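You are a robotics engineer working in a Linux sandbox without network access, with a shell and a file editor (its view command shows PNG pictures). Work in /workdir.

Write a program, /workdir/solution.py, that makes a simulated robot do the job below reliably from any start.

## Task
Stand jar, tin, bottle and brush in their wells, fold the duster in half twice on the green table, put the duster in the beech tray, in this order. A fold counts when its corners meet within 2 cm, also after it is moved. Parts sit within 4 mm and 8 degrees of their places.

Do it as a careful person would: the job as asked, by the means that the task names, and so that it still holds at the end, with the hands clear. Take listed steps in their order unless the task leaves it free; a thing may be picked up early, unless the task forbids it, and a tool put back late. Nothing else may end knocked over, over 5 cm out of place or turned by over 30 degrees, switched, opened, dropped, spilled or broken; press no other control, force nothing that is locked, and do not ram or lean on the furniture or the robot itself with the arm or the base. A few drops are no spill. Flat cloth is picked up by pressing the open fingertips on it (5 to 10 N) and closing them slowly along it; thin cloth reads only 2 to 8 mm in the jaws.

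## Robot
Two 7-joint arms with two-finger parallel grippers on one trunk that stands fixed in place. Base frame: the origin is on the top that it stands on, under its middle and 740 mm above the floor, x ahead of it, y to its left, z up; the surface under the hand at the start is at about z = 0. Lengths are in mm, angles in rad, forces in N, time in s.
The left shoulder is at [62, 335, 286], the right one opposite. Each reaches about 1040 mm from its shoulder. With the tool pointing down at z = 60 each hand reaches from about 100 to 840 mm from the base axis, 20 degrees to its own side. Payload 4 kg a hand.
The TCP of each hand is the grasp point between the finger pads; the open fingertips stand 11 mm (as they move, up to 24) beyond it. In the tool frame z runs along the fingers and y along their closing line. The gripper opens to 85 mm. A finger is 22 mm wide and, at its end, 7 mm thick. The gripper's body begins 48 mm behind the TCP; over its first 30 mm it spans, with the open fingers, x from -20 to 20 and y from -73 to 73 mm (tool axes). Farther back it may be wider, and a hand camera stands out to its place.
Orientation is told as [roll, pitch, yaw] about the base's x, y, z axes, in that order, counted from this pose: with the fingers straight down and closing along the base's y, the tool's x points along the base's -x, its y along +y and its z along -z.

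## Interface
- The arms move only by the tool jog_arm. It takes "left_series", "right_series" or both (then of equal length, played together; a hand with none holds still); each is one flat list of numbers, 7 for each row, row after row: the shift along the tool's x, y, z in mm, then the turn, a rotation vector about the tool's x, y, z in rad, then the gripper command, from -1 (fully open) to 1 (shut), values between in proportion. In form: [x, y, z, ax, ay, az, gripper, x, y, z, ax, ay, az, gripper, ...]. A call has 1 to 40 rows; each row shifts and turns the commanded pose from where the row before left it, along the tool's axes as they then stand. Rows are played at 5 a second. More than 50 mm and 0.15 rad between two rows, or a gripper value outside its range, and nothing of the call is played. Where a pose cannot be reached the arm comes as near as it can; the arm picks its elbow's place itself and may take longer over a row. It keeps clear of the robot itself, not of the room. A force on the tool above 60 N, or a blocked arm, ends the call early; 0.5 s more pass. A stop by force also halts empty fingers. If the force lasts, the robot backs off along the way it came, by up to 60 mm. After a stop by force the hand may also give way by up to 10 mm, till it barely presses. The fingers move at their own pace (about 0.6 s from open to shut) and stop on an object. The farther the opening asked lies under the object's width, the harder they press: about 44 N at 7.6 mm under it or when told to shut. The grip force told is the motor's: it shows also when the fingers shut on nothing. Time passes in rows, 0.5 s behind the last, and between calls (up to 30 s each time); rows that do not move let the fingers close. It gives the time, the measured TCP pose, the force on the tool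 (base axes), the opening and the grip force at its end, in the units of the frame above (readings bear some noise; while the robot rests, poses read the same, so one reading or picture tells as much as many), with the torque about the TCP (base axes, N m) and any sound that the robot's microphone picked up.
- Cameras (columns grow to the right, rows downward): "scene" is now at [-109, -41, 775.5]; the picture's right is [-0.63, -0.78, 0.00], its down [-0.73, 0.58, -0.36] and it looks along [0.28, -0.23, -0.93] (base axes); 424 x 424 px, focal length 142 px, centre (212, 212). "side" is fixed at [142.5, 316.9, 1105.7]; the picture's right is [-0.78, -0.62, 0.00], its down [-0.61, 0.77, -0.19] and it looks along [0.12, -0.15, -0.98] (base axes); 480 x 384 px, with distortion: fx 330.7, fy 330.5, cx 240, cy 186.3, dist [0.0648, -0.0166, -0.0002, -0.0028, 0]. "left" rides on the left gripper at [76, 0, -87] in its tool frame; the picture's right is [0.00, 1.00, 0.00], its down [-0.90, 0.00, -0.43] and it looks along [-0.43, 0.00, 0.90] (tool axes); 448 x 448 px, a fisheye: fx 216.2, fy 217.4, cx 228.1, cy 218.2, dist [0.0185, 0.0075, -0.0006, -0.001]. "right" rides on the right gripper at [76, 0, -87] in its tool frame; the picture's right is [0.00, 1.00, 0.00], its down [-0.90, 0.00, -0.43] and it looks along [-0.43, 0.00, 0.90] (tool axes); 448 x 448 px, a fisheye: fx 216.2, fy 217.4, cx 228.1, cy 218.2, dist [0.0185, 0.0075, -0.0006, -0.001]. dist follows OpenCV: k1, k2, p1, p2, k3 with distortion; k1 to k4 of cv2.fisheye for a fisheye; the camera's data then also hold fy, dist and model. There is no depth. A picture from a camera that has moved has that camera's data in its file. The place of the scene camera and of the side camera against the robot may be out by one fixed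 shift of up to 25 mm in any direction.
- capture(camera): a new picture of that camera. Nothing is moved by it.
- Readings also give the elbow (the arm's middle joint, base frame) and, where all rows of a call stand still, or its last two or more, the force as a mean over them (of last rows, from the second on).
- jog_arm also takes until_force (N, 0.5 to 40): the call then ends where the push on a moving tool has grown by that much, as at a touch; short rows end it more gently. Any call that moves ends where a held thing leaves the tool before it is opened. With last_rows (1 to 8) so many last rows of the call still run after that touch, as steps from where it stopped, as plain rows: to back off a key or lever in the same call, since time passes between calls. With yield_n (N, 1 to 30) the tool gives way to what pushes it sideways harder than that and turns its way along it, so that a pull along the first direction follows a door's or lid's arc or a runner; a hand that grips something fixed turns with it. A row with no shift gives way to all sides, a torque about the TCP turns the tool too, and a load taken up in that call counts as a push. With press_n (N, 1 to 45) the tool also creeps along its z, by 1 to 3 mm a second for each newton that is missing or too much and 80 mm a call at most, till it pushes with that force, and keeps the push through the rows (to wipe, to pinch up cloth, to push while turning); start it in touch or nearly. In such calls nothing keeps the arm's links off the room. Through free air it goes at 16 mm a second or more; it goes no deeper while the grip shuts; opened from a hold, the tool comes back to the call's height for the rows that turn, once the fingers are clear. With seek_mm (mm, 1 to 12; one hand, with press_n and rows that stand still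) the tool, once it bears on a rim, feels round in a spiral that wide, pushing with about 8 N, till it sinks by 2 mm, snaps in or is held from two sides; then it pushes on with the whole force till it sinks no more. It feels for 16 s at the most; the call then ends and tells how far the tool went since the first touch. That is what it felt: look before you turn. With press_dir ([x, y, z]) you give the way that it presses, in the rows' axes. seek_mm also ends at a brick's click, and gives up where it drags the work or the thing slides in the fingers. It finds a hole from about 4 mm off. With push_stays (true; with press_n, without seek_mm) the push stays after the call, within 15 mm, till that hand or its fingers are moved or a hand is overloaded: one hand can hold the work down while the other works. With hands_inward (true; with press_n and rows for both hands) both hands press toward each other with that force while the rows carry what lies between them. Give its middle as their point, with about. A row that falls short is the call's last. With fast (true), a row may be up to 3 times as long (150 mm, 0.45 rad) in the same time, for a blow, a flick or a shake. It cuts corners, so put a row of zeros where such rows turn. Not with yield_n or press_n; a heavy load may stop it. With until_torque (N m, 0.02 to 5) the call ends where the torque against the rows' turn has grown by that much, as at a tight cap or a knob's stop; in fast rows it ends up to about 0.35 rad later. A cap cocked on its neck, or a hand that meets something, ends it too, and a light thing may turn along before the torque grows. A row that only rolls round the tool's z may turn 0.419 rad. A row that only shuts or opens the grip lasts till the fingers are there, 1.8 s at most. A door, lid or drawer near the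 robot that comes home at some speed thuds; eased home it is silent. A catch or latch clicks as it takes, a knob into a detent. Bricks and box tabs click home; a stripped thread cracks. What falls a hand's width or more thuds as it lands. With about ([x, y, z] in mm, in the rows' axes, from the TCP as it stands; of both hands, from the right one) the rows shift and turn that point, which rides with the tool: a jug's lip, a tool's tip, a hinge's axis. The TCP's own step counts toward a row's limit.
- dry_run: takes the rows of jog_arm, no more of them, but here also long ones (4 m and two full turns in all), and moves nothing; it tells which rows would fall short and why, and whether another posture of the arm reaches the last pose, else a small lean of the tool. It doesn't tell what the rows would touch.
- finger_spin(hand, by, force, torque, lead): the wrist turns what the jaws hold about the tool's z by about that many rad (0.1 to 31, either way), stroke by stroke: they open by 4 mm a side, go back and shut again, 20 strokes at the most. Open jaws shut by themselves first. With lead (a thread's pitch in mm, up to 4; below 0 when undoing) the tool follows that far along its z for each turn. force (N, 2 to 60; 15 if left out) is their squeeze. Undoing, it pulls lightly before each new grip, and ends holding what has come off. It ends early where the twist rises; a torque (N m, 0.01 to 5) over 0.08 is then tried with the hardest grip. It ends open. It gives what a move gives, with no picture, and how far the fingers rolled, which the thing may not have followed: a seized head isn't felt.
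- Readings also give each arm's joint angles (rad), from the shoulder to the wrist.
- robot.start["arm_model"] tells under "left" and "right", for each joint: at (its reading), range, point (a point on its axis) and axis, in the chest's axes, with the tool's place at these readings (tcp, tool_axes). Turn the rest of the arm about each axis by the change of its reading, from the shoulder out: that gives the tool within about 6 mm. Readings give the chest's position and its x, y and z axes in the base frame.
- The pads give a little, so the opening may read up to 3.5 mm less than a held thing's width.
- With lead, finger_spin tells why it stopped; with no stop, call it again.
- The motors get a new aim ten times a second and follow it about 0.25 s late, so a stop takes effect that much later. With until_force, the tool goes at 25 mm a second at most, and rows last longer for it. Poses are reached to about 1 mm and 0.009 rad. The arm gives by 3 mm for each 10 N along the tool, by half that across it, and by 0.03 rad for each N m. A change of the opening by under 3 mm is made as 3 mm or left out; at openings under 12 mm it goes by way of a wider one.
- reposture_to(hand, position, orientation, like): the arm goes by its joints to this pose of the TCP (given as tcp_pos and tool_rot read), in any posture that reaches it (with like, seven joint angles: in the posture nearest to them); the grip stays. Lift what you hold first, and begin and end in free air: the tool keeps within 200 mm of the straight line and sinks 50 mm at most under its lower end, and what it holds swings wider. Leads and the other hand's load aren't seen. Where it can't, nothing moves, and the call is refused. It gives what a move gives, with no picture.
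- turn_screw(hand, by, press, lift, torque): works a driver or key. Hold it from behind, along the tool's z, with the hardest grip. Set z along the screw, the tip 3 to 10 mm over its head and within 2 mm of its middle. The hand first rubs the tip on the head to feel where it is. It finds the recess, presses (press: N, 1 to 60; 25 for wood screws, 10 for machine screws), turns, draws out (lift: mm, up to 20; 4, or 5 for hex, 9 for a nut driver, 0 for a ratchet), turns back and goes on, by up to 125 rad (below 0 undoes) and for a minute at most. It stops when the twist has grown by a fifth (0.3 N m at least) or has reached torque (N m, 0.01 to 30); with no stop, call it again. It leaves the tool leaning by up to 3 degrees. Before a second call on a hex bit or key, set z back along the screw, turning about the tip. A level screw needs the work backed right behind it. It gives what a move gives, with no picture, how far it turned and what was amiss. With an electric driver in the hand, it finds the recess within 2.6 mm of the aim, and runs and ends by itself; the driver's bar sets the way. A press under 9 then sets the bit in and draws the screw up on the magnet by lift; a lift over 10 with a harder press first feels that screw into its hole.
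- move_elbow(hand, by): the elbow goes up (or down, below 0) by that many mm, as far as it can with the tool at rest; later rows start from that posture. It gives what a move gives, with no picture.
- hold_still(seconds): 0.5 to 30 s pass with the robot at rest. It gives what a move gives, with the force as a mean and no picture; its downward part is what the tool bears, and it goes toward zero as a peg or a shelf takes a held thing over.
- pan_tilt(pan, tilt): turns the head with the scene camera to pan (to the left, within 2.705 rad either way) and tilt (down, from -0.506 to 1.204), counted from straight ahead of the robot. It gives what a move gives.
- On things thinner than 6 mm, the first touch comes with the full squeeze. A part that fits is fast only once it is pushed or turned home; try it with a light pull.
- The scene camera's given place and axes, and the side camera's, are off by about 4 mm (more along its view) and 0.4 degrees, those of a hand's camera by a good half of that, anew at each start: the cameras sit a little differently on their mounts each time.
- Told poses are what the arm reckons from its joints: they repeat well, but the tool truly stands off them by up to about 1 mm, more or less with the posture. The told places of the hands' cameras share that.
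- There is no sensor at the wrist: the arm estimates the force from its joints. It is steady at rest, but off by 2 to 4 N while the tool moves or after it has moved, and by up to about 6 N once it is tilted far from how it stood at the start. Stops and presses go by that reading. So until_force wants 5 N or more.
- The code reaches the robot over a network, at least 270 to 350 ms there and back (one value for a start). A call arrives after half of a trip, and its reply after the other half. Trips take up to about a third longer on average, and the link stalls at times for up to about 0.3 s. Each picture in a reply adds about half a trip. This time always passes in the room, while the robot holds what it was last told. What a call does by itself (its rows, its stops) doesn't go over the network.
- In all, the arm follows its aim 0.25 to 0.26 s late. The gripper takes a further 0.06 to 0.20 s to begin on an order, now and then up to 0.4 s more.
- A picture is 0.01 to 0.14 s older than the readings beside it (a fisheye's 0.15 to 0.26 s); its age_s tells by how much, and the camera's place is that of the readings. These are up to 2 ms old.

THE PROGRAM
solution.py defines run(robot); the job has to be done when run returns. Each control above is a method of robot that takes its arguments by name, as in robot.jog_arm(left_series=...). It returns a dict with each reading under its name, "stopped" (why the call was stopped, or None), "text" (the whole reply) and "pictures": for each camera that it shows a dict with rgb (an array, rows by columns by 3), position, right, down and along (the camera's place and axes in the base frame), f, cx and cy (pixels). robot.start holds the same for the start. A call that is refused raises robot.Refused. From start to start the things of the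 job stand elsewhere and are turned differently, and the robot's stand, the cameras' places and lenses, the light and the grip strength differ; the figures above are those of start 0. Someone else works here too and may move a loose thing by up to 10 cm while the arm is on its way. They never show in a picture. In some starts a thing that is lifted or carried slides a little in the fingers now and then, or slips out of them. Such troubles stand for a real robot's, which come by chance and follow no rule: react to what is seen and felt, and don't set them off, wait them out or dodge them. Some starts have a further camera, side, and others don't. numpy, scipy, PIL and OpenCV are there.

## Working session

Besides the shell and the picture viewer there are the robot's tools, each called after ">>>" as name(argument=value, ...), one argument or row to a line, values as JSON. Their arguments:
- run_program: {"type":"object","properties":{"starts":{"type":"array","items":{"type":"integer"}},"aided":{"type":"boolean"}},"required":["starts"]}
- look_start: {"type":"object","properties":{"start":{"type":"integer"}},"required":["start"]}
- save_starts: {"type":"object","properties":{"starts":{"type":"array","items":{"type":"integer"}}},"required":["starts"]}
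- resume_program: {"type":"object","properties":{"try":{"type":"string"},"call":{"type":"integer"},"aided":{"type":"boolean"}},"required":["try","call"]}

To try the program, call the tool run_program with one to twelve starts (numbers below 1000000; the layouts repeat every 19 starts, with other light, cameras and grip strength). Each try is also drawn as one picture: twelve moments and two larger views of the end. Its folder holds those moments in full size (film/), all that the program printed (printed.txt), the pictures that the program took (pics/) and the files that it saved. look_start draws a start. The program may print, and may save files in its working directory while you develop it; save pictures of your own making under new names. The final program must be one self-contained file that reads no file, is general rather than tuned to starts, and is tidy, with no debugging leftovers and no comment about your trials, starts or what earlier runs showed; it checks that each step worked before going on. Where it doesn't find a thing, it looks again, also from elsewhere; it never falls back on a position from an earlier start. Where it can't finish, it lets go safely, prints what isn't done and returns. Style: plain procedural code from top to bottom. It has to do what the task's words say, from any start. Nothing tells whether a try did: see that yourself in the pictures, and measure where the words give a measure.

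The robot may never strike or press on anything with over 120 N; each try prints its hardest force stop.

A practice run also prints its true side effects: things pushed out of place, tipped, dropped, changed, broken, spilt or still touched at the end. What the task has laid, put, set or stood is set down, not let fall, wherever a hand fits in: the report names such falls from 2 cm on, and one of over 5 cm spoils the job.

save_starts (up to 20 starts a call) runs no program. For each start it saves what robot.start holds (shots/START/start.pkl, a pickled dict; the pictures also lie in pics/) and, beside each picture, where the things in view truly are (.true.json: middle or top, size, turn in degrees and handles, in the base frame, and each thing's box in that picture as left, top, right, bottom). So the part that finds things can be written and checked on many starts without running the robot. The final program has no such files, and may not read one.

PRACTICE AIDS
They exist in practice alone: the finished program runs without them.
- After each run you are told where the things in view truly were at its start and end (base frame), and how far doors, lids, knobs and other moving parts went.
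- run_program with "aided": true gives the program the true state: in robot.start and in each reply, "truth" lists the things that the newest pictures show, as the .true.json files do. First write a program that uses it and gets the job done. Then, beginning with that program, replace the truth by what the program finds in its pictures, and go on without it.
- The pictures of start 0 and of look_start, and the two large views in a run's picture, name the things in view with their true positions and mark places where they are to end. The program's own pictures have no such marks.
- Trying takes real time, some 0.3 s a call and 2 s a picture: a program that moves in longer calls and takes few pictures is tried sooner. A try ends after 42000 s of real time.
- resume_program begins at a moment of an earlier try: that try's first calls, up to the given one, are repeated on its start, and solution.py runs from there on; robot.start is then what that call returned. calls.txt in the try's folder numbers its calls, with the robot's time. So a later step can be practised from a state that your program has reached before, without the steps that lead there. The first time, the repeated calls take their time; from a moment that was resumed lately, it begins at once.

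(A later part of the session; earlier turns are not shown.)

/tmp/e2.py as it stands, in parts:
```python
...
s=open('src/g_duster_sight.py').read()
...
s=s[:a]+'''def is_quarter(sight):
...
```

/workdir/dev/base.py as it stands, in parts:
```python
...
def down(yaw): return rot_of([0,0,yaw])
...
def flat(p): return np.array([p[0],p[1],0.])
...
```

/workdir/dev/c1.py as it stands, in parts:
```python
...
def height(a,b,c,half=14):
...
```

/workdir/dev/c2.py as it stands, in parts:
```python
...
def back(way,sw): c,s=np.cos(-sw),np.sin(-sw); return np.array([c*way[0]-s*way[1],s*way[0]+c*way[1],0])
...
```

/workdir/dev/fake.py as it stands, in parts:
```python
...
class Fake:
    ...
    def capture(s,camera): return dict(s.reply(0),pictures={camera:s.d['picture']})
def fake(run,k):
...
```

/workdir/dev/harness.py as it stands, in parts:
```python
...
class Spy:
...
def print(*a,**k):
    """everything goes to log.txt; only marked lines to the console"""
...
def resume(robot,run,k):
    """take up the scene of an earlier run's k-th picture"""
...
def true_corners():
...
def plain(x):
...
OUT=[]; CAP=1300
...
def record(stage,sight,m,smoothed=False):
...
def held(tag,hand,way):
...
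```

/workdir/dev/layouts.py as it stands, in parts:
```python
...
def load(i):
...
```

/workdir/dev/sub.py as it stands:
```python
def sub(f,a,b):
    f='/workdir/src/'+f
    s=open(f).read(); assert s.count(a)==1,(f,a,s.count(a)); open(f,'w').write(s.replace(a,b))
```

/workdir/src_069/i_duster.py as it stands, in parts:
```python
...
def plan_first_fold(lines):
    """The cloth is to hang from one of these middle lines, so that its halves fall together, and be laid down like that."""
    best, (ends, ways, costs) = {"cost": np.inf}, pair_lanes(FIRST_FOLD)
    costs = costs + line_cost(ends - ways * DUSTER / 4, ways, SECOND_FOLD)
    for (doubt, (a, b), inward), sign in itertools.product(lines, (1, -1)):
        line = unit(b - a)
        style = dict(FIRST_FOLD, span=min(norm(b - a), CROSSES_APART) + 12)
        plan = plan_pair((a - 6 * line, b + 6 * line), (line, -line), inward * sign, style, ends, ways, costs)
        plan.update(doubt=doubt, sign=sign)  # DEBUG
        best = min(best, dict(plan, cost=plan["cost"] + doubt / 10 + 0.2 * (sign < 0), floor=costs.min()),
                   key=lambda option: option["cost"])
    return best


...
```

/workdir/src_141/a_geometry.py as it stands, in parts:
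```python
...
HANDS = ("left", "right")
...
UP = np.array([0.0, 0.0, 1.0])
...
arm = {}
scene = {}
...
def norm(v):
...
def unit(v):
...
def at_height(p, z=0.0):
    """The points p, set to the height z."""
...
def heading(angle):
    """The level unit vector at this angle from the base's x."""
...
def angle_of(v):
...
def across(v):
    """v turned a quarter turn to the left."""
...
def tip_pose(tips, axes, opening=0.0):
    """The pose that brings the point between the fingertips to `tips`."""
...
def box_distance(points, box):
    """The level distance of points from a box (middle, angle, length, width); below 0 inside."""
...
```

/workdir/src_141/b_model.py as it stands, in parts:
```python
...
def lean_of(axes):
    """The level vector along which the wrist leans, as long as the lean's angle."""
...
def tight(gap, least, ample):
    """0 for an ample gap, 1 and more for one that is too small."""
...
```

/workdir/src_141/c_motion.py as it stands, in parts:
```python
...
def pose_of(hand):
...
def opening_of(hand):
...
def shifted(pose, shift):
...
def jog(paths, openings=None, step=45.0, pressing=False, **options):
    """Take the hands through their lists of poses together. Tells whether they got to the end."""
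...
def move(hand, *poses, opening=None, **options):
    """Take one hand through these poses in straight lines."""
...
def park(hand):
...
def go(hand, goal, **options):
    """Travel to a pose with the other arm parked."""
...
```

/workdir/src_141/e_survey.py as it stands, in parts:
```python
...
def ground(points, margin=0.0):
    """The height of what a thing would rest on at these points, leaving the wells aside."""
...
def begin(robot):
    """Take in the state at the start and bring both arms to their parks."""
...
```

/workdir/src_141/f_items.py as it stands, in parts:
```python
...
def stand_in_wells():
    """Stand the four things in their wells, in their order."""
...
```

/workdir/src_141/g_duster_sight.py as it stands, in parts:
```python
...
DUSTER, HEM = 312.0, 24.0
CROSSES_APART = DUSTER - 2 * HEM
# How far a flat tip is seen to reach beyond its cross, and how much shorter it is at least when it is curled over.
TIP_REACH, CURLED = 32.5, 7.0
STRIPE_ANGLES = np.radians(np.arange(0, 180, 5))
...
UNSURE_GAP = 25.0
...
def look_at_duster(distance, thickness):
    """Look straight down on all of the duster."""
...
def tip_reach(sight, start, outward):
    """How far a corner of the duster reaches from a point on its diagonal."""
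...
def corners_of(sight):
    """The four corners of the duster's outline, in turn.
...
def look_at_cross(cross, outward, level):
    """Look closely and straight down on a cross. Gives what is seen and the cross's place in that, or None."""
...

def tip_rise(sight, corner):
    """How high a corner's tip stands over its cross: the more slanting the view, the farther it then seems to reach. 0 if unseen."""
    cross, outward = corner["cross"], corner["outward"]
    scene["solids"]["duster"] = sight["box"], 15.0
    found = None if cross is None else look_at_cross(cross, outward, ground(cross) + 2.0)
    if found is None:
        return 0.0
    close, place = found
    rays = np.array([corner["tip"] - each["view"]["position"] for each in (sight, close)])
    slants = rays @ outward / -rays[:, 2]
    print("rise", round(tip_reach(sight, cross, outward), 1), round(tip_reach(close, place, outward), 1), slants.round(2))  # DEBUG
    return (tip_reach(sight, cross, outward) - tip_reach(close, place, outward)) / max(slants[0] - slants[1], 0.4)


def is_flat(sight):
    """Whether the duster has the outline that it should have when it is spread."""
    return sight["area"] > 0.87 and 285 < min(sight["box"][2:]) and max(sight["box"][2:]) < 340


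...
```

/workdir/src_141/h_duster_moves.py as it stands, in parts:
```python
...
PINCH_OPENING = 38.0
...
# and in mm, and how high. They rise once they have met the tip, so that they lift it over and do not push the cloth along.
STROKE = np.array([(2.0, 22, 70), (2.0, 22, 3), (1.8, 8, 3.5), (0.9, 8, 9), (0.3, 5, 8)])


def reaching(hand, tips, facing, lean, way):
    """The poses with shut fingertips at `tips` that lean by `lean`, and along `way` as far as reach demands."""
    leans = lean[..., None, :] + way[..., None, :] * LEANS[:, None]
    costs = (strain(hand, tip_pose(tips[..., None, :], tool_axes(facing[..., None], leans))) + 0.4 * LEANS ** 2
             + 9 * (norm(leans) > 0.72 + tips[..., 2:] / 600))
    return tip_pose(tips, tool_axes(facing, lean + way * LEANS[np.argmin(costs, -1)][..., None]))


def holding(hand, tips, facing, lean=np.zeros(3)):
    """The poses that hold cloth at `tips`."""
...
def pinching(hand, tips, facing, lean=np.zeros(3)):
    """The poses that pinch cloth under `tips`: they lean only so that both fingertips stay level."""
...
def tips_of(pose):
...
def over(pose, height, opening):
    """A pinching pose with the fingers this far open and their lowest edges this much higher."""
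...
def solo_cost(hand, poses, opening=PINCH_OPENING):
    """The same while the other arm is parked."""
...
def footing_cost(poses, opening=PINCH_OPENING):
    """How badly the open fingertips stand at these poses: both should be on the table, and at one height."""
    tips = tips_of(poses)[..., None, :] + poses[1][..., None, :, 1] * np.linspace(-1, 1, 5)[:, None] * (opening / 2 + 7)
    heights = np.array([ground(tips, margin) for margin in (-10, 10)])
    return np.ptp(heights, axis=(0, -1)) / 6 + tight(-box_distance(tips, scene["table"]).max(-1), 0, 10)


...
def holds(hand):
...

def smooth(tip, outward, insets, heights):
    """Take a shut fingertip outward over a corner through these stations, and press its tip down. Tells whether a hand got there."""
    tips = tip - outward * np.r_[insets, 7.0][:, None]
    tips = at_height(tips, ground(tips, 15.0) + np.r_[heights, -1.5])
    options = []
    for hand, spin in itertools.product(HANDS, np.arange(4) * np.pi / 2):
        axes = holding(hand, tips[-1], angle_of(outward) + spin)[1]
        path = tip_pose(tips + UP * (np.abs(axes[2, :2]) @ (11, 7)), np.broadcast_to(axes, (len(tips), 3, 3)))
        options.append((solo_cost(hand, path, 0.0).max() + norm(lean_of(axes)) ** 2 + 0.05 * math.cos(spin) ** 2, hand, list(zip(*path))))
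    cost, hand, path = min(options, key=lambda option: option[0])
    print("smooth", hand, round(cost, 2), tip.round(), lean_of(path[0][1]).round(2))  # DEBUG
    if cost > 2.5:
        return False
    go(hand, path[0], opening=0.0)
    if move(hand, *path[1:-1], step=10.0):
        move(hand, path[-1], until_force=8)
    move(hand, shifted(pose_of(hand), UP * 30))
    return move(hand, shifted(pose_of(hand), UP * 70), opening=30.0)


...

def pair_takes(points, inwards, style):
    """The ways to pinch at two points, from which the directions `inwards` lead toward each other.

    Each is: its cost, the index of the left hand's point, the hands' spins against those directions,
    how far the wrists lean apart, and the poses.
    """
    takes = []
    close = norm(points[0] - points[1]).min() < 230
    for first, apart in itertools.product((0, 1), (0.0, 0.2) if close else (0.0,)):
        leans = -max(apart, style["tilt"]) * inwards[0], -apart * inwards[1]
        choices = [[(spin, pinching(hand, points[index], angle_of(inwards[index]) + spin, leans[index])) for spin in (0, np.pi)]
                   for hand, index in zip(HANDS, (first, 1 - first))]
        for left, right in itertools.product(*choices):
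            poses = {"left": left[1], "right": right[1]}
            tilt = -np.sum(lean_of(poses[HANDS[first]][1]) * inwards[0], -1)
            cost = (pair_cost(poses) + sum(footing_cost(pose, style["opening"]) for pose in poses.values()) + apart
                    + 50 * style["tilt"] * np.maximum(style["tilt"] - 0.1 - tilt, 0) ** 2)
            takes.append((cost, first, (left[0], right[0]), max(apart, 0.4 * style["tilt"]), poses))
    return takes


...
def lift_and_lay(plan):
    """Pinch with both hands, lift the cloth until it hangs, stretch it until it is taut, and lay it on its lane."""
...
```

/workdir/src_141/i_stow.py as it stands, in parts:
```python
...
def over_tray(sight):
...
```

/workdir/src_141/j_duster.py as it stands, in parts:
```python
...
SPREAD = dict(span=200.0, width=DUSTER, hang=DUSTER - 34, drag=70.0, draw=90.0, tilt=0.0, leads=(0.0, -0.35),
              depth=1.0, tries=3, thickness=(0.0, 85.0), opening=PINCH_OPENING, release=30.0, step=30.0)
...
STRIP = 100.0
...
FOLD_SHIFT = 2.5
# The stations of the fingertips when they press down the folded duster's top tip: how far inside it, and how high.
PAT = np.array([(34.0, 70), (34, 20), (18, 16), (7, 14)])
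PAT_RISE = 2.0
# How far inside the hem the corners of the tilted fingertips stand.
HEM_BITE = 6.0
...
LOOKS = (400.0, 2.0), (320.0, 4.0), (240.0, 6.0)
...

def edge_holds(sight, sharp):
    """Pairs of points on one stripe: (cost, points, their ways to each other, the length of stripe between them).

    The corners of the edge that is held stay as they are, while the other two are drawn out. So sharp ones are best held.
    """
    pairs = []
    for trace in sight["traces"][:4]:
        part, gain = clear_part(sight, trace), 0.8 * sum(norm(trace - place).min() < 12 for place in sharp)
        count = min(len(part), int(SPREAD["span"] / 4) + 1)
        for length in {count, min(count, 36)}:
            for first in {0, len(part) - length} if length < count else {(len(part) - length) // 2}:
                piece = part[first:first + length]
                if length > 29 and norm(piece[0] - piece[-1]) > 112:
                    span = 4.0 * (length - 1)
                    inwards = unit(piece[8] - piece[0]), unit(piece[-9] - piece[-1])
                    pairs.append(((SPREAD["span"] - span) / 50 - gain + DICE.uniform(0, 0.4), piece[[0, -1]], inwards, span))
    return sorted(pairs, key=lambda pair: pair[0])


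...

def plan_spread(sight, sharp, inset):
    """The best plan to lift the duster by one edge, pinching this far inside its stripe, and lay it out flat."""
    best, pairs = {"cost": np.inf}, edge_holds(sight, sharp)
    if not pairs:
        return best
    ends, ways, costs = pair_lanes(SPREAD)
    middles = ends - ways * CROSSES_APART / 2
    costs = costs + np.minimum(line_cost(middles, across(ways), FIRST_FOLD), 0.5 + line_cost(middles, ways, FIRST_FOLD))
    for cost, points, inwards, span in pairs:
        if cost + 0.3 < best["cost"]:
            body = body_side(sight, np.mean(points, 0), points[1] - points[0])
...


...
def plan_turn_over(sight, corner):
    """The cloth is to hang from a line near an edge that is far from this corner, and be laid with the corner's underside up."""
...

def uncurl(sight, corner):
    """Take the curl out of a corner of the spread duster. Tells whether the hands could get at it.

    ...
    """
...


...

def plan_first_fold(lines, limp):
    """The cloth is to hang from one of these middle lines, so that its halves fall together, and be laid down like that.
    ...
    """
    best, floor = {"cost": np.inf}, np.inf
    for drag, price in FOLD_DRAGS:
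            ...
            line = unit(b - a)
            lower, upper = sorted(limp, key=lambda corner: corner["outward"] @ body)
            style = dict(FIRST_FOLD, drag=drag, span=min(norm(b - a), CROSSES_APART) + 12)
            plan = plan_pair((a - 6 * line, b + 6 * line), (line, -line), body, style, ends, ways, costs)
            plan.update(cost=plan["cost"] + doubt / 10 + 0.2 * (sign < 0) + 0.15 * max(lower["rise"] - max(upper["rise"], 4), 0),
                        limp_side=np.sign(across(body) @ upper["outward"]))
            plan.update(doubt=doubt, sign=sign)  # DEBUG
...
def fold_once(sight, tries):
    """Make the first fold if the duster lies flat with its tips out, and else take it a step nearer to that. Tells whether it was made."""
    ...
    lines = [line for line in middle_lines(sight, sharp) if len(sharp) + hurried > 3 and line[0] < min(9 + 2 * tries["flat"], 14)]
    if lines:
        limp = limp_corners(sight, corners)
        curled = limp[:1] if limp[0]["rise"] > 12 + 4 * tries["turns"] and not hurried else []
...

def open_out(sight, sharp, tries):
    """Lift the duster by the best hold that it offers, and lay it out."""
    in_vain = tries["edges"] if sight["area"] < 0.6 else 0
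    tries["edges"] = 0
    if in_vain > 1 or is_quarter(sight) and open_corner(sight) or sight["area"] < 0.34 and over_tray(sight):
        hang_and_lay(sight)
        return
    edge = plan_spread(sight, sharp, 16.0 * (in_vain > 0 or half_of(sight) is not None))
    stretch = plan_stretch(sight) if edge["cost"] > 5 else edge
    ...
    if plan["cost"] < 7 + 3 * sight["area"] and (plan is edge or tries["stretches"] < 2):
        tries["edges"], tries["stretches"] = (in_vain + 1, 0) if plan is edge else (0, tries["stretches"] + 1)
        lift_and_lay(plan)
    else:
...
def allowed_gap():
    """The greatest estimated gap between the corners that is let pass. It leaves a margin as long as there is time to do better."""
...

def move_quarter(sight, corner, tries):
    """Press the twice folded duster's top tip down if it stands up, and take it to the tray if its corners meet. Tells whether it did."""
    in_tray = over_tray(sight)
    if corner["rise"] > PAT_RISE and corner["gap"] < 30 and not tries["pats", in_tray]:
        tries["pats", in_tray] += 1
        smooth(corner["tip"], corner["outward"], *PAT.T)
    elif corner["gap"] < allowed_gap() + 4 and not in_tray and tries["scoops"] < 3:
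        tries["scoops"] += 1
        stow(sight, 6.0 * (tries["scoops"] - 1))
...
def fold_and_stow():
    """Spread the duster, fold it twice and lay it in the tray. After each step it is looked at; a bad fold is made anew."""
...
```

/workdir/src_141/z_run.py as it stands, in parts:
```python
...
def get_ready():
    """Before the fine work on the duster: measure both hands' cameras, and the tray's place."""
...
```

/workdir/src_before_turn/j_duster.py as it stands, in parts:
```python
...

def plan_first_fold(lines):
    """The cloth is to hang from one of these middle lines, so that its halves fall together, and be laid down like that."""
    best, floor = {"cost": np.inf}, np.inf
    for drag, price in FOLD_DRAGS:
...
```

```bash
cd /workdir; python - <<'E'
import pickle,glob
for run,name in (('141_start99','tray'),('141_start117','holder')):
    last=None
    for f in sorted(glob.glob(f'runs/{run}/v*.pkl')):
        P=pickle.load(open(f,'rb')); T=P['truth']; T=T['things'] if isinstance(T,dict) else T
        for t in T or []:
            if name in t['name'] and 'centre' in t:
                c=[round(v) for v in t['centre']]
                if last is None or abs(c[0]-last[0])+abs(c[1]-last[1])>2: print(run,f[-8:],P['readings']['time_s'],c,'prev seen',prev if last else None); last=c
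                prev=f[-8:]
E
grep -v "^line\|^edge\|^pressed" runs/141_start99/log.txt | sed -n '/^sight/,$p' | cut -c1-210 | head -90
```

```text
141_start99 v003.pkl 30.3 [326, 701, 13] prev seen None
141_start99 v053.pkl 728.3 [293, 705, 13] prev seen v052.pkl
141_start117 v001.pkl 21.1 [223, 172, 14] prev seen None
141_start117 v031.pkl 298.8 [220, 169, 14] prev seen v030.pkl
141_start117 v037.pkl 378.3 [213, 169, 14] prev seen v036.pkl
141_start117 v039.pkl 409.6 [207, 169, 14] prev seen v038.pkl
141_start117 v061.pkl 602.0 [206, 167, 14] prev seen v060.pkl
sight v041 t=340 area 0.20 whole True []
   true [[68.0, 668.0, 2.0], [96.0, 756.0, 5.0], [167.0, 745.0, 1.0], [87.0, 558.0, 11.0]] 0.19 gaps [92, 125, 72, 112, 198, 204]
hang left 0.18 [ 87. 688.   0.] -> [[360.0, -14.0, 448.0], [360.0, -450.0, 11.0]]
lifted [4.5]
sight v043 t=399 area 0.33 whole True [(1.02, [340.0, -276.0])]
   true [[389.0, -411.0, 4.0], [448.0, -466.0, 1.0], [366.0, -397.0, 1.0], [354.0, -247.0, 1.0]] 0.31 gaps [81, 27, 107, 168, 238, 150]
pair 3.3 330 [[306.0, -287.0, 0.0], [383.0, -439.0, 0.0]] -> [[200.0, -185.0, 11.0], [200.0, -515.0, 11.0]] [-1.  0.  0.]
lifted [1.8, 0.0]
again right 1
lifted [3.8]
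taut 272 stopped in row 2 (left hand): the force on the tool changed by as much as was asked; the commanded pose now lies on the row's line, as far along as the tool got [([0.1, -0.6, -2.2], 1.8), ([0.8, -0.5, 
sight v045 t=485 area 0.56 whole True [(1.02, [373.0, -402.0]), (0.59, [236.0, -194.0]), (0.55, [241.0, -511.0])]
   true [[404.0, -413.0, 1.0], [250.0, -534.0, 3.0], [337.0, -338.0, 1.0], [221.0, -169.0, 1.0]] 0.55 gaps [196, 101, 214, 305, 366, 205]
pair 3.88 180 [[250.0, -226.0, 0.0], [352.0, -375.0, 0.0]] -> [[210.0, 530.0, 11.0], [390.0, 530.0, 11.0]] [0. 1. 0.]
lifted [1.8, 2.4]
sight v046 t=554 area 0.95 whole True [(1.02, [444.0, 294.0]), (1.02, [184.0, 281.0]), (0.71, [426.0, 546.0])]
   true [[438.0, 576.0, 1.0], [468.0, 273.0, 1.0], [160.0, 255.0, 3.0], [184.0, 543.0, 3.0]] 0.93 gaps [304, 425, 309, 256, 392, 289]
corners [([444.0, 573.0], 1.9, True), ([143.0, 556.0], 32.5, False), ([161.0, 258.0], -0.6, True), ([467.0, 271.0], 2.9, True)]
turn plan 0.83
smooth left 0.18 [143. 556.   0.] [0.07 0.19 0.  ]
pair 0.83 270 [[354.0, 550.0, 0.0], [369.0, 280.0, 0.0]] -> [[240.0, 505.0, 11.0], [240.0, 235.0, 11.0]] [-1.  0.  0.]
lifted [2.4, 0.0]
again right 1
lifted [0.0]
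Looking again: the right hand has not caught the duster.
sight v051 t=632 area 0.87 whole False [(1.02, [387.0, 364.0]), (1.02, [128.0, 346.0])]
   true [[391.0, 563.0, 10.0], [414.0, 344.0, 1.0], [106.0, 317.0, 4.0], [120.0, 601.0, 3.0]] 0.85 gaps [220, 377, 309, 274, 390, 284]
corners [([395.0, 642.0], 60.3, False), ([87.0, 624.0], 37.8, False), ([105.0, 323.0], 0.3, True), ([410.0, 341.0], 1.6, True)]
turn plan 3.32
smooth left 0.2 [ 87. 624.   0.] [0.01 0.1  0.  ]
pair 3.32 245 [[287.0, 591.0, 0.0], [301.0, 346.0, 0.0]] -> [[220.0, 513.0, 11.0], [220.0, 267.0, 11.0]] [-1.  0.  0.]
lifted [0.0, 2.4]
again left 1
   [242] jog_arm t=702.4 ['stopped in row 3 (left hand): the held thing left the tool; the commanded pose is now the measured one']
lifted [0.0]
Looking again: the left hand has not caught the duster.
sight v056 t=736 area 0.84 whole False [(1.02, [371.0, 353.0]), (1.02, [137.0, 336.0]), (0.51, [294.0, 348.0])]
   true [[395.0, 556.0, 5.0], [395.0, 332.0, 1.0], [115.0, 310.0, 2.0], [121.0, 597.0, 3.0]] 0.82 gaps [224, 373, 281, 277, 381, 287]
corners [([397.0, 637.0], 64.5, False), ([87.0, 617.0], 39.3, False), ([116.0, 311.0], -1.8, True), ([394.0, 330.0], 1.4, True)]
pair 1.41 330 [[169.0, 601.0, 0.0], [337.0, 351.0, 0.0]] -> [[200.0, -185.0, 11.0], [200.0, -515.0, 11.0]] [-1.  0.  0.]
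lifted [0.0, 1.0]
again left 1
lifted [2.1]
taut 330 None [([-0.2, -1.4, 0.7], 2.1), ([-0.4, -1.0, 0.5], 0.7)]
   [273] jog_arm t=790.2 ['stopped in row 6 (right hand): the held thing left the tool; the commanded pose is now the measured one']
carry stopped in row 6 (right hand): the held thing left the tool; the commanded pose is now the measured one [ 41. 211. 383. 554. 731.]
sight v058 t=822 area 0.36 whole True []
   true [[430.0, -139.0, 2.0], [503.0, -244.0, -46.0], [454.0, -142.0, 1.0], [187.0, -141.0, 9.0]] 0.36 gaps [137, 24, 123, 243, 337, 267]
pair 3.22 330 [[443.0, -167.0, 0.0], [216.0, -168.0, 0.0]] -> [[200.0, 535.0, 11.0], [200.0, 205.0, 11.0]] [-1.  0.  0.]
lifted [2.1, 2.4]
taut 292 stopped in row 2 (right hand): the force on the tool changed by as much as was asked; the commanded pose now lies on the row's line, as far along as the tool got [([-3.1, 2.5, 0.4], 2.1), ([4.9, -2.4, 
sight v059 t=897 area 0.81 whole True [(1.02, [429.0, 365.0]), (1.02, [277.0, 560.0])]
   true [[218.0, 393.0, 10.0], [281.0, 593.0, 1.0], [462.0, 364.0, 7.0], [247.0, 173.0, 12.0]] 0.78 gaps [210, 246, 292, 222, 422, 288]
corners [([283.0, 592.0], -0.7, True), ([44.0, 413.0], 76.0, False), ([237.0, 163.0], 6.0, False), ([461.0, 362.0], -0.5, True)]
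pair 1.46 200 [[153.0, 408.0, 0.0], [206.0, 226.0, 0.0]] -> [[200.0, 470.0, 11.0], [200.0, 270.0, 11.0]] [-1.  0.  0.]
lifted [2.1, 2.4]
taut 200 None [([0.3, -1.8, -0.8], 2.1), ([0.3, 0.2, 0.5], 2.4)]
sight v060 t=964 area 0.80 whole True [(1.02, [438.0, 325.0]), (0.64, [199.0, 249.0])]
   true [[243.0, 467.0, 15.0], [360.0, 546.0, 1.0], [468.0, 311.0, 4.0], [197.0, 229.0, 19.0]] 0.77 gaps [142, 274, 259, 242, 357, 284]
corners [([382.0, 593.0], 26.4, False), ([101.0, 512.0], 76.0, False), ([190.0, 218.0], 7.8, True), ([467.0, 311.0], 1.0, True)]
pair 1.74 200 [[184.0, 476.0, 0.0], [183.0, 282.0, 0.0]] -> [[200.0, 470.0, 11.0], [200.0, 270.0, 11.0]] [-1.  0.  0.]
lifted [2.1, 2.4]
taut 199 None [([-0.2, -1.0, 1.6], 2.1), ([-1.7, -4.1, 1.6], 2.4)]
sight v061 t=1041 area 0.80 whole True [(1.02, [447.0, 322.0])]
   true [[240.0, 481.0, 16.0], [334.0, 527.0, 13.0], [476.0, 307.0, 5.0], [200.0, 222.0, 18.0]] 0.77 gaps [105, 293, 262, 262, 333, 289]
corners [([380.0, 591.0], 40.8, False), ([101.0, 496.0], 76.0, False), ([197.0, 213.0], 5.0, False), ([476.0, 308.0], -0.3, True)]
pair 1.94 192 [[181.0, 474.0, 0.0], [185.0, 286.0, 0.0]] -> [[200.0, 466.0, 11.0], [200.0, 274.0, 11.0]] [-1.  0.  0.]
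lifted [2.1, 2.4]
sight v062 t=1107 area 0.82 whole True [(1.02, [454.0, 313.0])]
   true [[245.0, 492.0, 12.0], [349.0, 513.0, 2.0], [483.0, 299.0, 5.0], [205.0, 218.0, 18.0]] 0.78 gaps [107, 306, 253, 277, 329, 290]
corners [([389.0, 590.0], 44.8, False), ([106.0, 499.0], 76.0, False), ([199.0, 207.0], 5.5, False), ([483.0, 299.0], -0.8, True)]
pair 2.67 160 [[188.0, 448.0, 0.0], [185.0, 288.0, 0.0]] -> [[200.0, 450.0, 11.0], [200.0, 290.0, 11.0]] [-1.  0.  0.]
lifted [2.4, 5.6]
sight v063 t=1182 area 0.83 whole True [(1.02, [449.0, 322.0])]
   true [[237.0, 494.0, 4.0], [365.0, 518.0, 1.0], [478.0, 308.0, 4.0], [204.0, 222.0, 16.0]] 0.79 gaps [130, 304, 238, 274, 337, 287]
corners [([385.0, 591.0], 43.3, False), ([103.0, 500.0], 66.1, False), ([195.0, 213.0], 7.3, False), ([478.0, 308.0], -0.5, True)]
pair 3.0 184 [[171.0, 471.0, 0.0], [183.0, 290.0, 0.0]] -> [[200.0, 462.0, 11.0], [200.0, 278.0, 11.0]] [-1.  0.  0.]
lifted [2.4, 2.4]
sight v064 t=1247 area 0.85 whole True [(1.02, [454.0, 307.0]), (0.59, [209.0, 232.0])]
   true [[228.0, 501.0, 6.0], [369.0, 518.0, 1.0], [483.0, 293.0, 5.0], [204.0, 211.0, 18.0]] 0.82 gaps [142, 329, 252, 291, 349, 291]
corners [([388.0, 586.0], 41.4, False), ([104.0, 496.0], 64.2, False), ([198.0, 201.0], 5.4, True), ([483.0, 293.0], -1.0, True)]
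pair 2.39 176 [[173.0, 456.0, 0.0], [185.0, 281.0, 0.0]] -> [[200.0, 458.0, 11.0], [200.0, 282.0, 11.0]] [-1.  0.  0.]
lifted [2.1, 2.4]
sight v065 t=1325 area 0.88 whole True [(1.02, [458.0, 278.0]), (0.73, [206.0, 226.0])]
   true [[216.0, 504.0, 1.0], [385.0, 503.0, 1.0], [486.0, 262.0, 4.0], [199.0, 208.0, 20.0]] 0.85 gaps [169, 363, 261, 297, 349, 292]
corners [([430.0, 563.0], 41.3, False), ([135.0, 509.0], 41.6, False), ([192.0, 197.0], 6.1, True), ([485.0, 260.0], -0.9, True)]
turn plan 0.35
smooth left 0.21 [135. 509.   0.] [0.17 0.36 0.  ]
pair 0.35 277 [[330.0, 526.0, 0.0], [379.0, 253.0, 0.0]] -> [[240.0, 509.0, 11.0], [240.0, 231.0, 11.0]] [-1.  0.  0.]
lifted [2.1, 0.0]
```

```bash
cd /workdir; python - <<'E'
exec(open('/workdir/dev/sub.py').read())
import re
def cut(file,start,end,new):
    p='/workdir/src/'+file; s=open(p).read(); a=s.index(start); b=s.index(end,a); open(p,'w').write(s[:a]+new+s[b:])
cut('g_duster_sight.py','def tip_rise(','def is_flat(','''def look_at_tip(sight, corner):
    """A corner of the spread duster as a close look shows it, if it does."""
    cross, outward = corner["cross"], corner["outward"]
    scene["solids"]["duster"] = sight["box"], 15.0
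    found = None if cross is None else look_at_cross(cross, outward, ground(cross) + 2.0)
    if found is None:
        return corner
    close, cross = found
    print("close", round(corner["short"], 1), round(TIP_REACH - tip_reach(close, cross, outward), 1))  # DEBUG
    return dict(corner, tip=cross + outward * TIP_REACH, short=TIP_REACH - tip_reach(close, cross, outward))


''')
cut('h_duster_moves.py','STROKE = ','\n\ndef reaching','''STROKE = np.array([(2.0, 22, 70), (2.0, 22, 5), (1.8, 8, 5), (0.9, 8, 9), (0.3, 5, 8), (0.0, 7, -1.5)])
# A limp corner creases this far inside its tip. The stations of the fingertips that hold such a tip and bend it back:
# how far inside the crease, and how much higher than where they took it.
CREASE = 17.0
BEND_BACK = np.array([(8.0, 18), (25, 36), (55, 48), (120, 35), (55, 48), (22, 34)])
''')
cut('h_duster_moves.py','def smooth(','def pair_takes','''def stroke_out(corner):
    """Take a shut fingertip outward over a curled corner, and press its tip down."""
    outward = corner["outward"]
    tips = corner["tip"] - outward * (STROKE[:, :1] * np.clip(corner["short"], CREASE, 2 * CREASE) + STROKE[:, 1:2])
    tips = at_height(tips, ground(tips, 15.0) + STROKE[:, 2])
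    options = []
    for hand, spin in itertools.product(HANDS, np.arange(4) * np.pi / 2):
        axes = holding(hand, tips[-1], angle_of(outward) + spin)[1]
        path = tip_pose(tips + UP * (np.abs(axes[2, :2]) @ (11, 7)), np.broadcast_to(axes, (len(tips), 3, 3)))
        options.append((solo_cost(hand, path, 0.0).max() + norm(lean_of(axes)) ** 2 + 0.05 * math.cos(spin) ** 2, hand, list(zip(*path))))
    cost, hand, path = min(options, key=lambda option: option[0])
    print("stroke", hand, round(cost, 2), corner["tip"].round(), lean_of(path[0][1]).round(2))  # DEBUG
    if cost > 2.5:
        return
    go(hand, path[0], opening=0.0)
    if move(hand, *path[1:-1], step=10.0):
        move(hand, path[-1], until_force=8)
    move(hand, shifted(pose_of(hand), UP * 30))
    move(hand, shifted(pose_of(hand), UP * 70), opening=30.0)


def bend_back(corner, height):
    """Shut the fingers at this height over a corner. If its tip stands up they take it, and bend its crease the other way."""
    outward, options = corner["outward"], []
    for hand, spin in itertools.product(HANDS, (-np.pi / 2, np.pi / 2)):
        take = pinching(hand, corner["tip"] - outward * CREASE, angle_of(outward) + spin)
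        far = shifted(take, UP * BEND_BACK[:, 1].max() - outward * BEND_BACK[:, 0].max())
        options.append((max(solo_cost(hand, take), solo_cost(hand, far)) + footing_cost(take) + norm(lean_of(take[1])) ** 2, hand, take))
    cost, hand, take = min(options, key=lambda option: option[0])
    print("bend", hand, round(cost, 2), corner["tip"].round(), lean_of(take[1]).round(2))  # DEBUG
    arm["bent"] = None  # DEBUG
    if cost > 2.5:
        return
    height += ground(tips_of(take), 30.0) - ground(tips_of(take))
    go(hand, over(take, 70, PINCH_OPENING), opening=PINCH_OPENING)
    if move(hand, over(take, 30, PINCH_OPENING)) and move(hand, over(take, height, PINCH_OPENING), until_force=8):
        openings = [*np.arange(PINCH_OPENING, 0, -7.5), 0.0, 0.0, 0.0]
        jog({hand: [over(take, height, opening) for opening in openings]}, {hand: openings})
    arm["bent"] = opening_of(hand)  # DEBUG
    if holds(hand):
        move(hand, *(shifted(over(take, height + rise, 0.0), -outward * inset) for inset, rise in BEND_BACK), step=15.0)
    move(hand, *(shifted(pose_of(hand), UP * rise) for rise in (0, 0, 0, 15, 90)), opening=PINCH_OPENING)


''')
sub('h_duster_moves.py','''    """How badly the open fingertips stand at these poses: both should be on the table, and at one height."""''','''    """How badly the open fingertips stand at these poses: both should be on the table, at one height and not astride the tray's rim."""''')
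sub('h_duster_moves.py','''    return np.ptp(heights, axis=(0, -1)) / 6 + tight(-box_distance(tips, scene["table"]).max(-1), 0, 10)''','''    from_tray = box_distance(tips, scene["solids"]["tray"][0])
    return (np.ptp(heights, axis=(0, -1)) / 6 + tight(-box_distance(tips, scene["table"]).max(-1), 0, 10)
            + 12 * ((from_tray.min(-1) < 1) & (from_tray.max(-1) > -6)))''')
cut('j_duster.py','# The stations of the fingertips when they press down','# How far inside the hem','')
sub('j_duster.py','''def edge_holds(sight, sharp):''','''def edge_holds(sight, sharp, spreads):''')
sub('j_duster.py','''    The corners of the edge that is held stay as they are, while the other two are drawn out. So sharp ones are best held.
''','''    The corners of the edge that is held stay as they are, while the other two are drawn out. So sharp ones are best held,
    and the more spreads have been made in a row, the less is to be had from the edge that was held last.
''')
sub('j_duster.py','''        count = min(len(part), int(SPREAD["span"] / 4) + 1)''','''        if spreads and norm(trace - scene["last held"]).min() < 40:
            gain -= 0.5 * spreads
        count = min(len(part), int(SPREAD["span"] / 4) + 1)''')
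sub('j_duster.py','''def plan_spread(sight, sharp, inset):''','''def plan_spread(sight, pairs, inset):''')
sub('j_duster.py','''    """The best plan to lift the duster by one edge, pinching this far inside its stripe, and lay it out flat."""
    best, pairs = {"cost": np.inf}, edge_holds(sight, sharp)''','''    """The best plan to lift the duster by one edge, pinching this far inside one of these pairs of points, and lay it out flat."""
    best = {"cost": np.inf}''')
cut('j_duster.py','def uncurl(','def plan_first_fold','''def untuck(sight, corner):
    """Bring out a tip that is tucked in under the spread duster. Tells whether the hands could get at it.

    A crease stays in this cloth until it is bent back. So the corner is laid with its underside up, its tip is bent back
    from that side, and the duster is spread again by the strip that has kept its face up.
    """
    plan = plan_turn_over(sight, corner)
    print("turn plan", round(plan["cost"], 2))  # DEBUG
    if plan["cost"] > 7:
        return False
    record("curled", sight, corner)  # DEBUG
    lift_and_lay(plan)
    sight, way = look_at_duster(*LOOKS[0]), plan["way"]
    corner = look_at_tip(sight, max(corners_of(sight), key=lambda each: each["outward"] @ (-way - across(way) * plan["side"])))
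    record("turned", sight, corner)  # DEBUG
    if CREASE - 4 < corner["short"] < 50:
        stroke_out(corner)
    if BENT < corner["short"] < 50:
        bend_back(corner, 5.5)
    front = np.max(sight["outline"] @ way)
    strip = dict(sight, mask=sight["mask"] & (sight["points"] @ way > front - 40),
                 traces=[trace for trace in sight["traces"] if np.abs(trace @ way - front + STRIP - HEM).max() < 40])
    plan = plan_spread(strip, edge_holds(strip, [], 0), 0.0)
    print("back plan", round(plan["cost"], 2))  # DEBUG
    if plan["cost"] < 9:
        lift_and_lay(plan)
    return True


def flatten_limp_tips(sight, corners):
    """Two opposite corners of the cloth are limp, and look a little blunt. Note which, and flatten their tips if they are bent."""
    corners = [look_at_tip(sight, corner) for corner in corners]
    record("rises", sight, dict(short=[c["short"] for c in corners], tips=np.array([c["tip"] for c in corners])))  # DEBUG
    limp = max(corners[::2], corners[1::2], key=lambda pair: sum(min(corner["short"], 2 * BENT) for corner in pair))
    scene["limp diagonal"] = limp[0]["outward"]
    for corner in limp:
        if corner["short"] > BENT:
            bend_back(corner, 6.5)


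''')
sub('g_duster_sight.py','''# How far a flat tip is seen to reach beyond its cross, and how much shorter it is at least when it is curled over.
TIP_REACH, CURLED = 32.5, 7.0''','''# How far a flat tip is seen to reach beyond its cross, and how much shorter it is at least when it is bent, or curled over.
TIP_REACH, BENT, CURLED = 32.5, 2.0, 7.0''')
cut('j_duster.py','def plan_first_fold(','    best, floor =','''def plan_first_fold(lines):
    """The cloth is to hang from one of these middle lines, so that its halves fall together, and be laid down like that."""
''')
sub('j_duster.py','''            lower, upper = sorted(limp, key=lambda corner: corner["outward"] @ body)
''','')
sub('j_duster.py',''' + 0.2 * (sign < 0) + 0.15 * max(lower["rise"] - max(upper["rise"], 4), 0),
                        limp_side=np.sign(across(body) @ upper["outward"]))''',''' + 0.2 * (sign < 0),
                        limp_side=np.sign(np.prod([body, across(body)] @ scene["limp diagonal"])))''')
cut('j_duster.py','    if lines:\n        limp = ','def open_out','''    if lines and not tries["tips"]:
        tries["tips"], tries["flat"] = 1, tries["flat"] - 1
        flatten_limp_tips(sight, corners)
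        return False
    tries["tips"] = 0
    plan = plan_first_fold(lines) if lines else None
    if plan and plan["cost"] < plan["floor"] + 4 + tries["flat"]:
        record("flat", sight, plan)  # DEBUG
        scene["limp side"] = plan["limp_side"]
        lift_and_lay(plan)
        return True
    # A small curl outlasts any spreading. If it outlasts a stroke from above too, the tip is tucked under.
    stubborn = bool(curled) and is_flat(sight) and not hurried and (curled[0]["short"] < CREASE + 2 or tries["spreads"] > 2)
    tries["stroked"] = stubborn and not tries["stroked"]
    if tries["stroked"]:
        for corner in curled:
            stroke_out(corner)
    elif stubborn and untuck(sight, curled[0]):
        tries["spreads"] = 0
    else:
        open_out(sight, sharp, tries)
    return False


''')
sub('j_duster.py','''    in_vain = tries["edges"] if sight["area"] < 0.6 else 0
    tries["edges"] = 0
''','''    in_vain, spreads = tries["edges"] if sight["area"] < 0.6 else 0, tries["spreads"]
    tries["edges"] = tries["spreads"] = 0
''')
sub('j_duster.py','''    edge = plan_spread(sight, sharp, 16.0''','''    edge = plan_spread(sight, edge_holds(sight, sharp, spreads), 16.0''')
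sub('j_duster.py','''        tries["edges"], tries["stretches"] = (in_vain + 1, 0) if plan is edge else (0, tries["stretches"] + 1)
''','''        tries["edges"], tries["spreads"], tries["stretches"] = (in_vain + 1, spreads + 1, 0) if plan is edge else (0, 0, tries["stretches"] + 1)
        scene["last held"] = plan["middle"] + plan["way"] * plan["hang"] / 2
''')
cut('j_duster.py','def move_quarter','        tries["scoops"] += 1','''def move_quarter(sight, corner, tries):
    """Flatten the twice folded duster's top tip if it stands up, or take it to the tray if its corners meet. Tells whether it did."""
    in_tray = over_tray(sight)
    if corner["rise"] > 3 and corner["gap"] < 30 and not tries["bends", in_tray]:
        tries["bends", in_tray] += 1
        bend_back(corner, 9.5)
    elif corner["gap"] < max(allowed_gap(), UNSURE_GAP - 1) and not in_tray and tries["scoops"] < 3:
''')
E
cat > dev/x63.py <<'E'
final_run=run
_release=release_duster
def release_duster(): OUT.append('!'); _release()
def watched(f,tag):
    def g(corner,*a):
        if not arm['robot'].truth: return f(corner,*a)
        tip,outward=corner['tip'],corner['outward']
        C0=true_corners(); f(corner,*a)
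        hand=min(HANDS,key=lambda h:norm(pose_of(h)[0]-tip)); capture(hand); C=true_corners()
        if C is not None and C0 is not None:
            loc=lambda C:np.c_[(C-tip)@outward,(C-tip)@across(outward),C[:,2]].round()
            d=dict(stage=tag,bent=arm.get('bent'),v=arm['robot'].k,call=arm['robot'].n,t=arm['readings']['time_s'],before=loc(C0).tolist(),after=loc(C).tolist(),a=plain(a),short=plain(corner.get('short')))
            open('rec.jsonl','a').write(json.dumps(d,default=float)+'\n')
            near=norm((C0-tip)[:,:2]); i=np.argmax(C0[:,2]-99*(near>near.min()+25)); B,A=loc(C0)[i],loc(C)[i]
            OUT.append(f'{tag[0]}{i}({B[0]:.0f}z{B[2]:.0f}>{A[0]:.0f}z{A[2]:.0f}'+(f',{arm["bent"]})' if tag=='bend' else ')'))
    return g
stroke_out=watched(stroke_out,'stroke'); bend_back=watched(bend_back,'bend')
CAP=1500
def run(robot):
    global CAP
    spy=Spy(robot); spy.quiet=True
    if not spy.truth:
        CAP=1e9; return final_run(spy)
    try:
        begin(spy); stand_in_wells(); OUT.append(f'I{arm["readings"]["time_s"]:.0f}')
        get_ready()
        fold_and_stow(); OUT.append(f'DONE{arm["readings"]["time_s"]:.0f}')
    except Trouble as t: print('TROUBLE',t)
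    except Enough: OUT.append('cap')
    except Exception: print('TROUBLE',traceback.format_exc()[-600:])
    try:
        _release()
        for h in HANDS: park(h)
    except Exception: print('TROUBLE',traceback.format_exc()[-400:])
    print('!',' '.join(OUT))
E
cat > dev/x64.py <<'E'
def run(robot):
    global CAP
    spy=resume(robot,'141_start114',47); spy.quiet=True; CAP=900
    try:
        sight=look_at_duster(*LOOKS[0]); C=true_corners(); way=heading(-np.pi/4)
        corner=look_at_tip(sight,min(corners_of(sight),key=lambda c:norm((c['tip']-C[1])[:2])))
        bend_back(corner,5.5)
        front = np.max(sight["outline"] @ way)
        strip = dict(sight, mask=sight["mask"] & (sight["points"] @ way > front - 40),
                 traces=[trace for trace in sight["traces"] if np.abs(trace @ way - front + STRIP - HEM).max() < 40])
        lift_and_lay(plan_spread(strip, edge_holds(strip, [], 0), 0.0))
        fold_and_stow(); OUT.append('DONE')
    except Enough: OUT.append('cap')
    except Exception: print('TROUBLE',traceback.format_exc()[-600:])
    print('!',' '.join(OUT))
E
sh dev/build.sh "src/z_run.py dev/harness.py dev/x63.py dev/x64.py"
cat > /tmp/t1.py <<'E'
exec(open('/workdir/dev/fake.py').read())
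import time as T
CAP=1e9
for run_,k,n in (('139_start104',37,3),('139_start112',36,2),('141_start99',60,3)):
    r=fake(run_,k); t=T.time()
    tries=collections.Counter()
    for _ in range(n):
        sight=look_at_duster(*LOOKS[0])
        builtins.print('RESULT',fold_once(sight,tries),dict(tries),round(T.time()-t),OUT); OUT.clear()
for d in sorted(glob.glob('/workdir/runs/139_*')):
    for l in open(d+'/rec.jsonl'):
        x=json.loads(l)
        if x['stage']==2 and x['tray'] and x['m']['gap']<30 and x['judge']:
            r=fake(os.path.basename(d),x['v']); j=x['judge']; o=-unit(np.array(j['arms']).sum(0))
            bend_back(dict(tip=np.array(j['cross'])+o*TIP_REACH,outward=o),9.5); break
E
python /tmp/t1.py 2>&1 | cut -c1-260 | tail -70; grep "^bend\|^pair" /tmp/fake/log.txt
```

```text
RESULT False {'flat': 0, 'tips': 0, 'stroked': True} 1 ['s1(-23z1>-23z1)', 's3(-19z1>-19z1)']
RESULT False {'flat': 0, 'tips': 0, 'stroked': False, 'spreads': 0} 6 ['C[-12z1,-4z1]', 'T[-12z1,-4z1]']
RESULT False {'flat': 0, 'tips': 0, 'stroked': True, 'spreads': 0} 7 ['s1(-24z1>-24z1)', 's3(-19z1>-19z1)']
RESULT False {'flat': 0, 'tips': 1} 3 ['R[7z1,13z1]', 'b1(-2z1>-2z1,4.0)', 'b3(-8z1>-8z1,4.0)']
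RESULT True {'flat': 1, 'tips': 0} 7 ['F718']
RESULT False {'flat': 0, 'tips': 0, 'stroked': np.False_, 'edges': 1, 'spreads': 1, 'stretches': 0} 6 []
RESULT False {'flat': 0, 'tips': 0, 'stroked': np.False_, 'edges': 1, 'spreads': 2, 'stretches': 0} 13 []
RESULT False {'flat': 0, 'tips': 0, 'stroked': np.False_, 'edges': 1, 'spreads': 3, 'stretches': 0} 18 []
pair 0.6 272 [[398.0, 282.0, 0.0], [564.0, 66.0, 0.0]] -> [[528.0, 495.0, 11.0], [552.0, 225.0, 11.0]] [1.   0.09 0.  ]
bend left 1.85 [130. -15.   0.] [0.08 0.18 0.  ]
bend right 0.01 [ 500. -235.    0.] [0. 0. 0.]
pair 0.76 274 [[282.0, 15.0, 0.0], [346.0, -251.0, 0.0]] -> [[520.0, -13.0, 11.0], [520.0, -287.0, 11.0]] [ 1. -0.  0.]
pair 1.56 200 [[184.0, 476.0, 0.0], [183.0, 282.0, 0.0]] -> [[200.0, 470.0, 11.0], [200.0, 270.0, 11.0]] [-1.  0.  0.]
pair 2.4 200 [[184.0, 476.0, 0.0], [183.0, 282.0, 0.0]] -> [[200.0, 470.0, 11.0], [200.0, 270.0, 11.0]] [-1.  0.  0.]
pair 2.6 200 [[184.0, 476.0, 0.0], [183.0, 282.0, 0.0]] -> [[200.0, 470.0, 11.0], [200.0, 270.0, 11.0]] [-1.  0.  0.]
bend left 2.11 [354. 471.  10.] [0. 0. 0.]
bend left 1.17 [362. 780.  10.] [0. 0. 0.]
bend left 1.08 [641. 413.  10.] [ 0. -0.  0.]
bend left 1.37 [325. 699.  10.] [-0.  0.  0.]
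bend left 1.49 [685. 232.  10.] [0. 0. 0.]
bend left 1.87 [329. 471.  10.] [-0.  0.  0.]
bend left 1.84 [316. 631.  10.] [-0.  0.  0.]
```

>>> resume_program(
  try="141_start114",
  call=204,
  aided=true,
)

```text
start 114: the program ran to its end; ended at 1028 s after 125 calls; force stops 0; side effects: none; picture: runs/144_start114/film.png
truly, at the start (base frame, mm): oak holder middle [177.0, 73.0, 14.0], turned -39.0 degrees; beeswax jar middle [340.0, -3.0, 27.0], turned 108.0 degrees; polish tin middle [149.0, -131.0, 43.0], turned -45.0 degrees; oil bottle middle [254.0, -228.0, 15.0], turned -135.0 degrees; stubby brush middle [270.0, -52.0, 53.0], turned 97.0 degrees; duster middle [434.0, 460.0, 25.0], its own corners [[389.0, 485.0, 1.0], [495.0, 543.0, 7.0], [527.0, 482.0, 1.0], [379.0, 440.0, 1.0]], 17% lying open; green table top [88.0, 138.0, 0.0], turned 45.0 degrees; beech tray top [647.0, 341.0, 4.0], turned 63.0 degrees; polish board middle [230.0, -117.0, 4.0], turned 45.0 degrees; beech tray middle [647.0, 341.0, 13.0], turned 63.0 degrees
truly, at the end (base frame, mm): oak holder middle [178.0, 74.0, 14.0], turned -40.0 degrees; beeswax jar middle [126.0, 118.0, 35.0], turned 79.0 degrees; polish tin middle [169.0, 82.0, 43.0], turned 5.0 degrees; oil bottle middle [206.0, 52.0, 50.0], turned 11.0 degrees; stubby brush middle [240.0, 23.0, 53.0], turned 116.0 degrees; duster middle [366.0, 213.0, 3.0], its own corners [[587.0, 218.0, 1.0], [360.0, 31.0, 1.0], [147.0, 208.0, 4.0], [355.0, 385.0, 1.0]], 91% lying open; green table top [88.0, 138.0, 0.0], turned 45.0 degrees; beech tray top [647.0, 341.0, 4.0], turned 63.0 degrees; polish board middle [230.0, -117.0, 4.0], turned 45.0 degrees
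! b1(-16z12>-0z12,1.3) s1(-20z1>-20z1) C[1z1,9z1] T[-50z14,-45z3] b1(-16z14>1z8,1.6) s1(-18z1>-19z1) C[-31z1,-82z1] T[-56z13,-60z17] b1(-15z13>-0z6,1.3) cap
```

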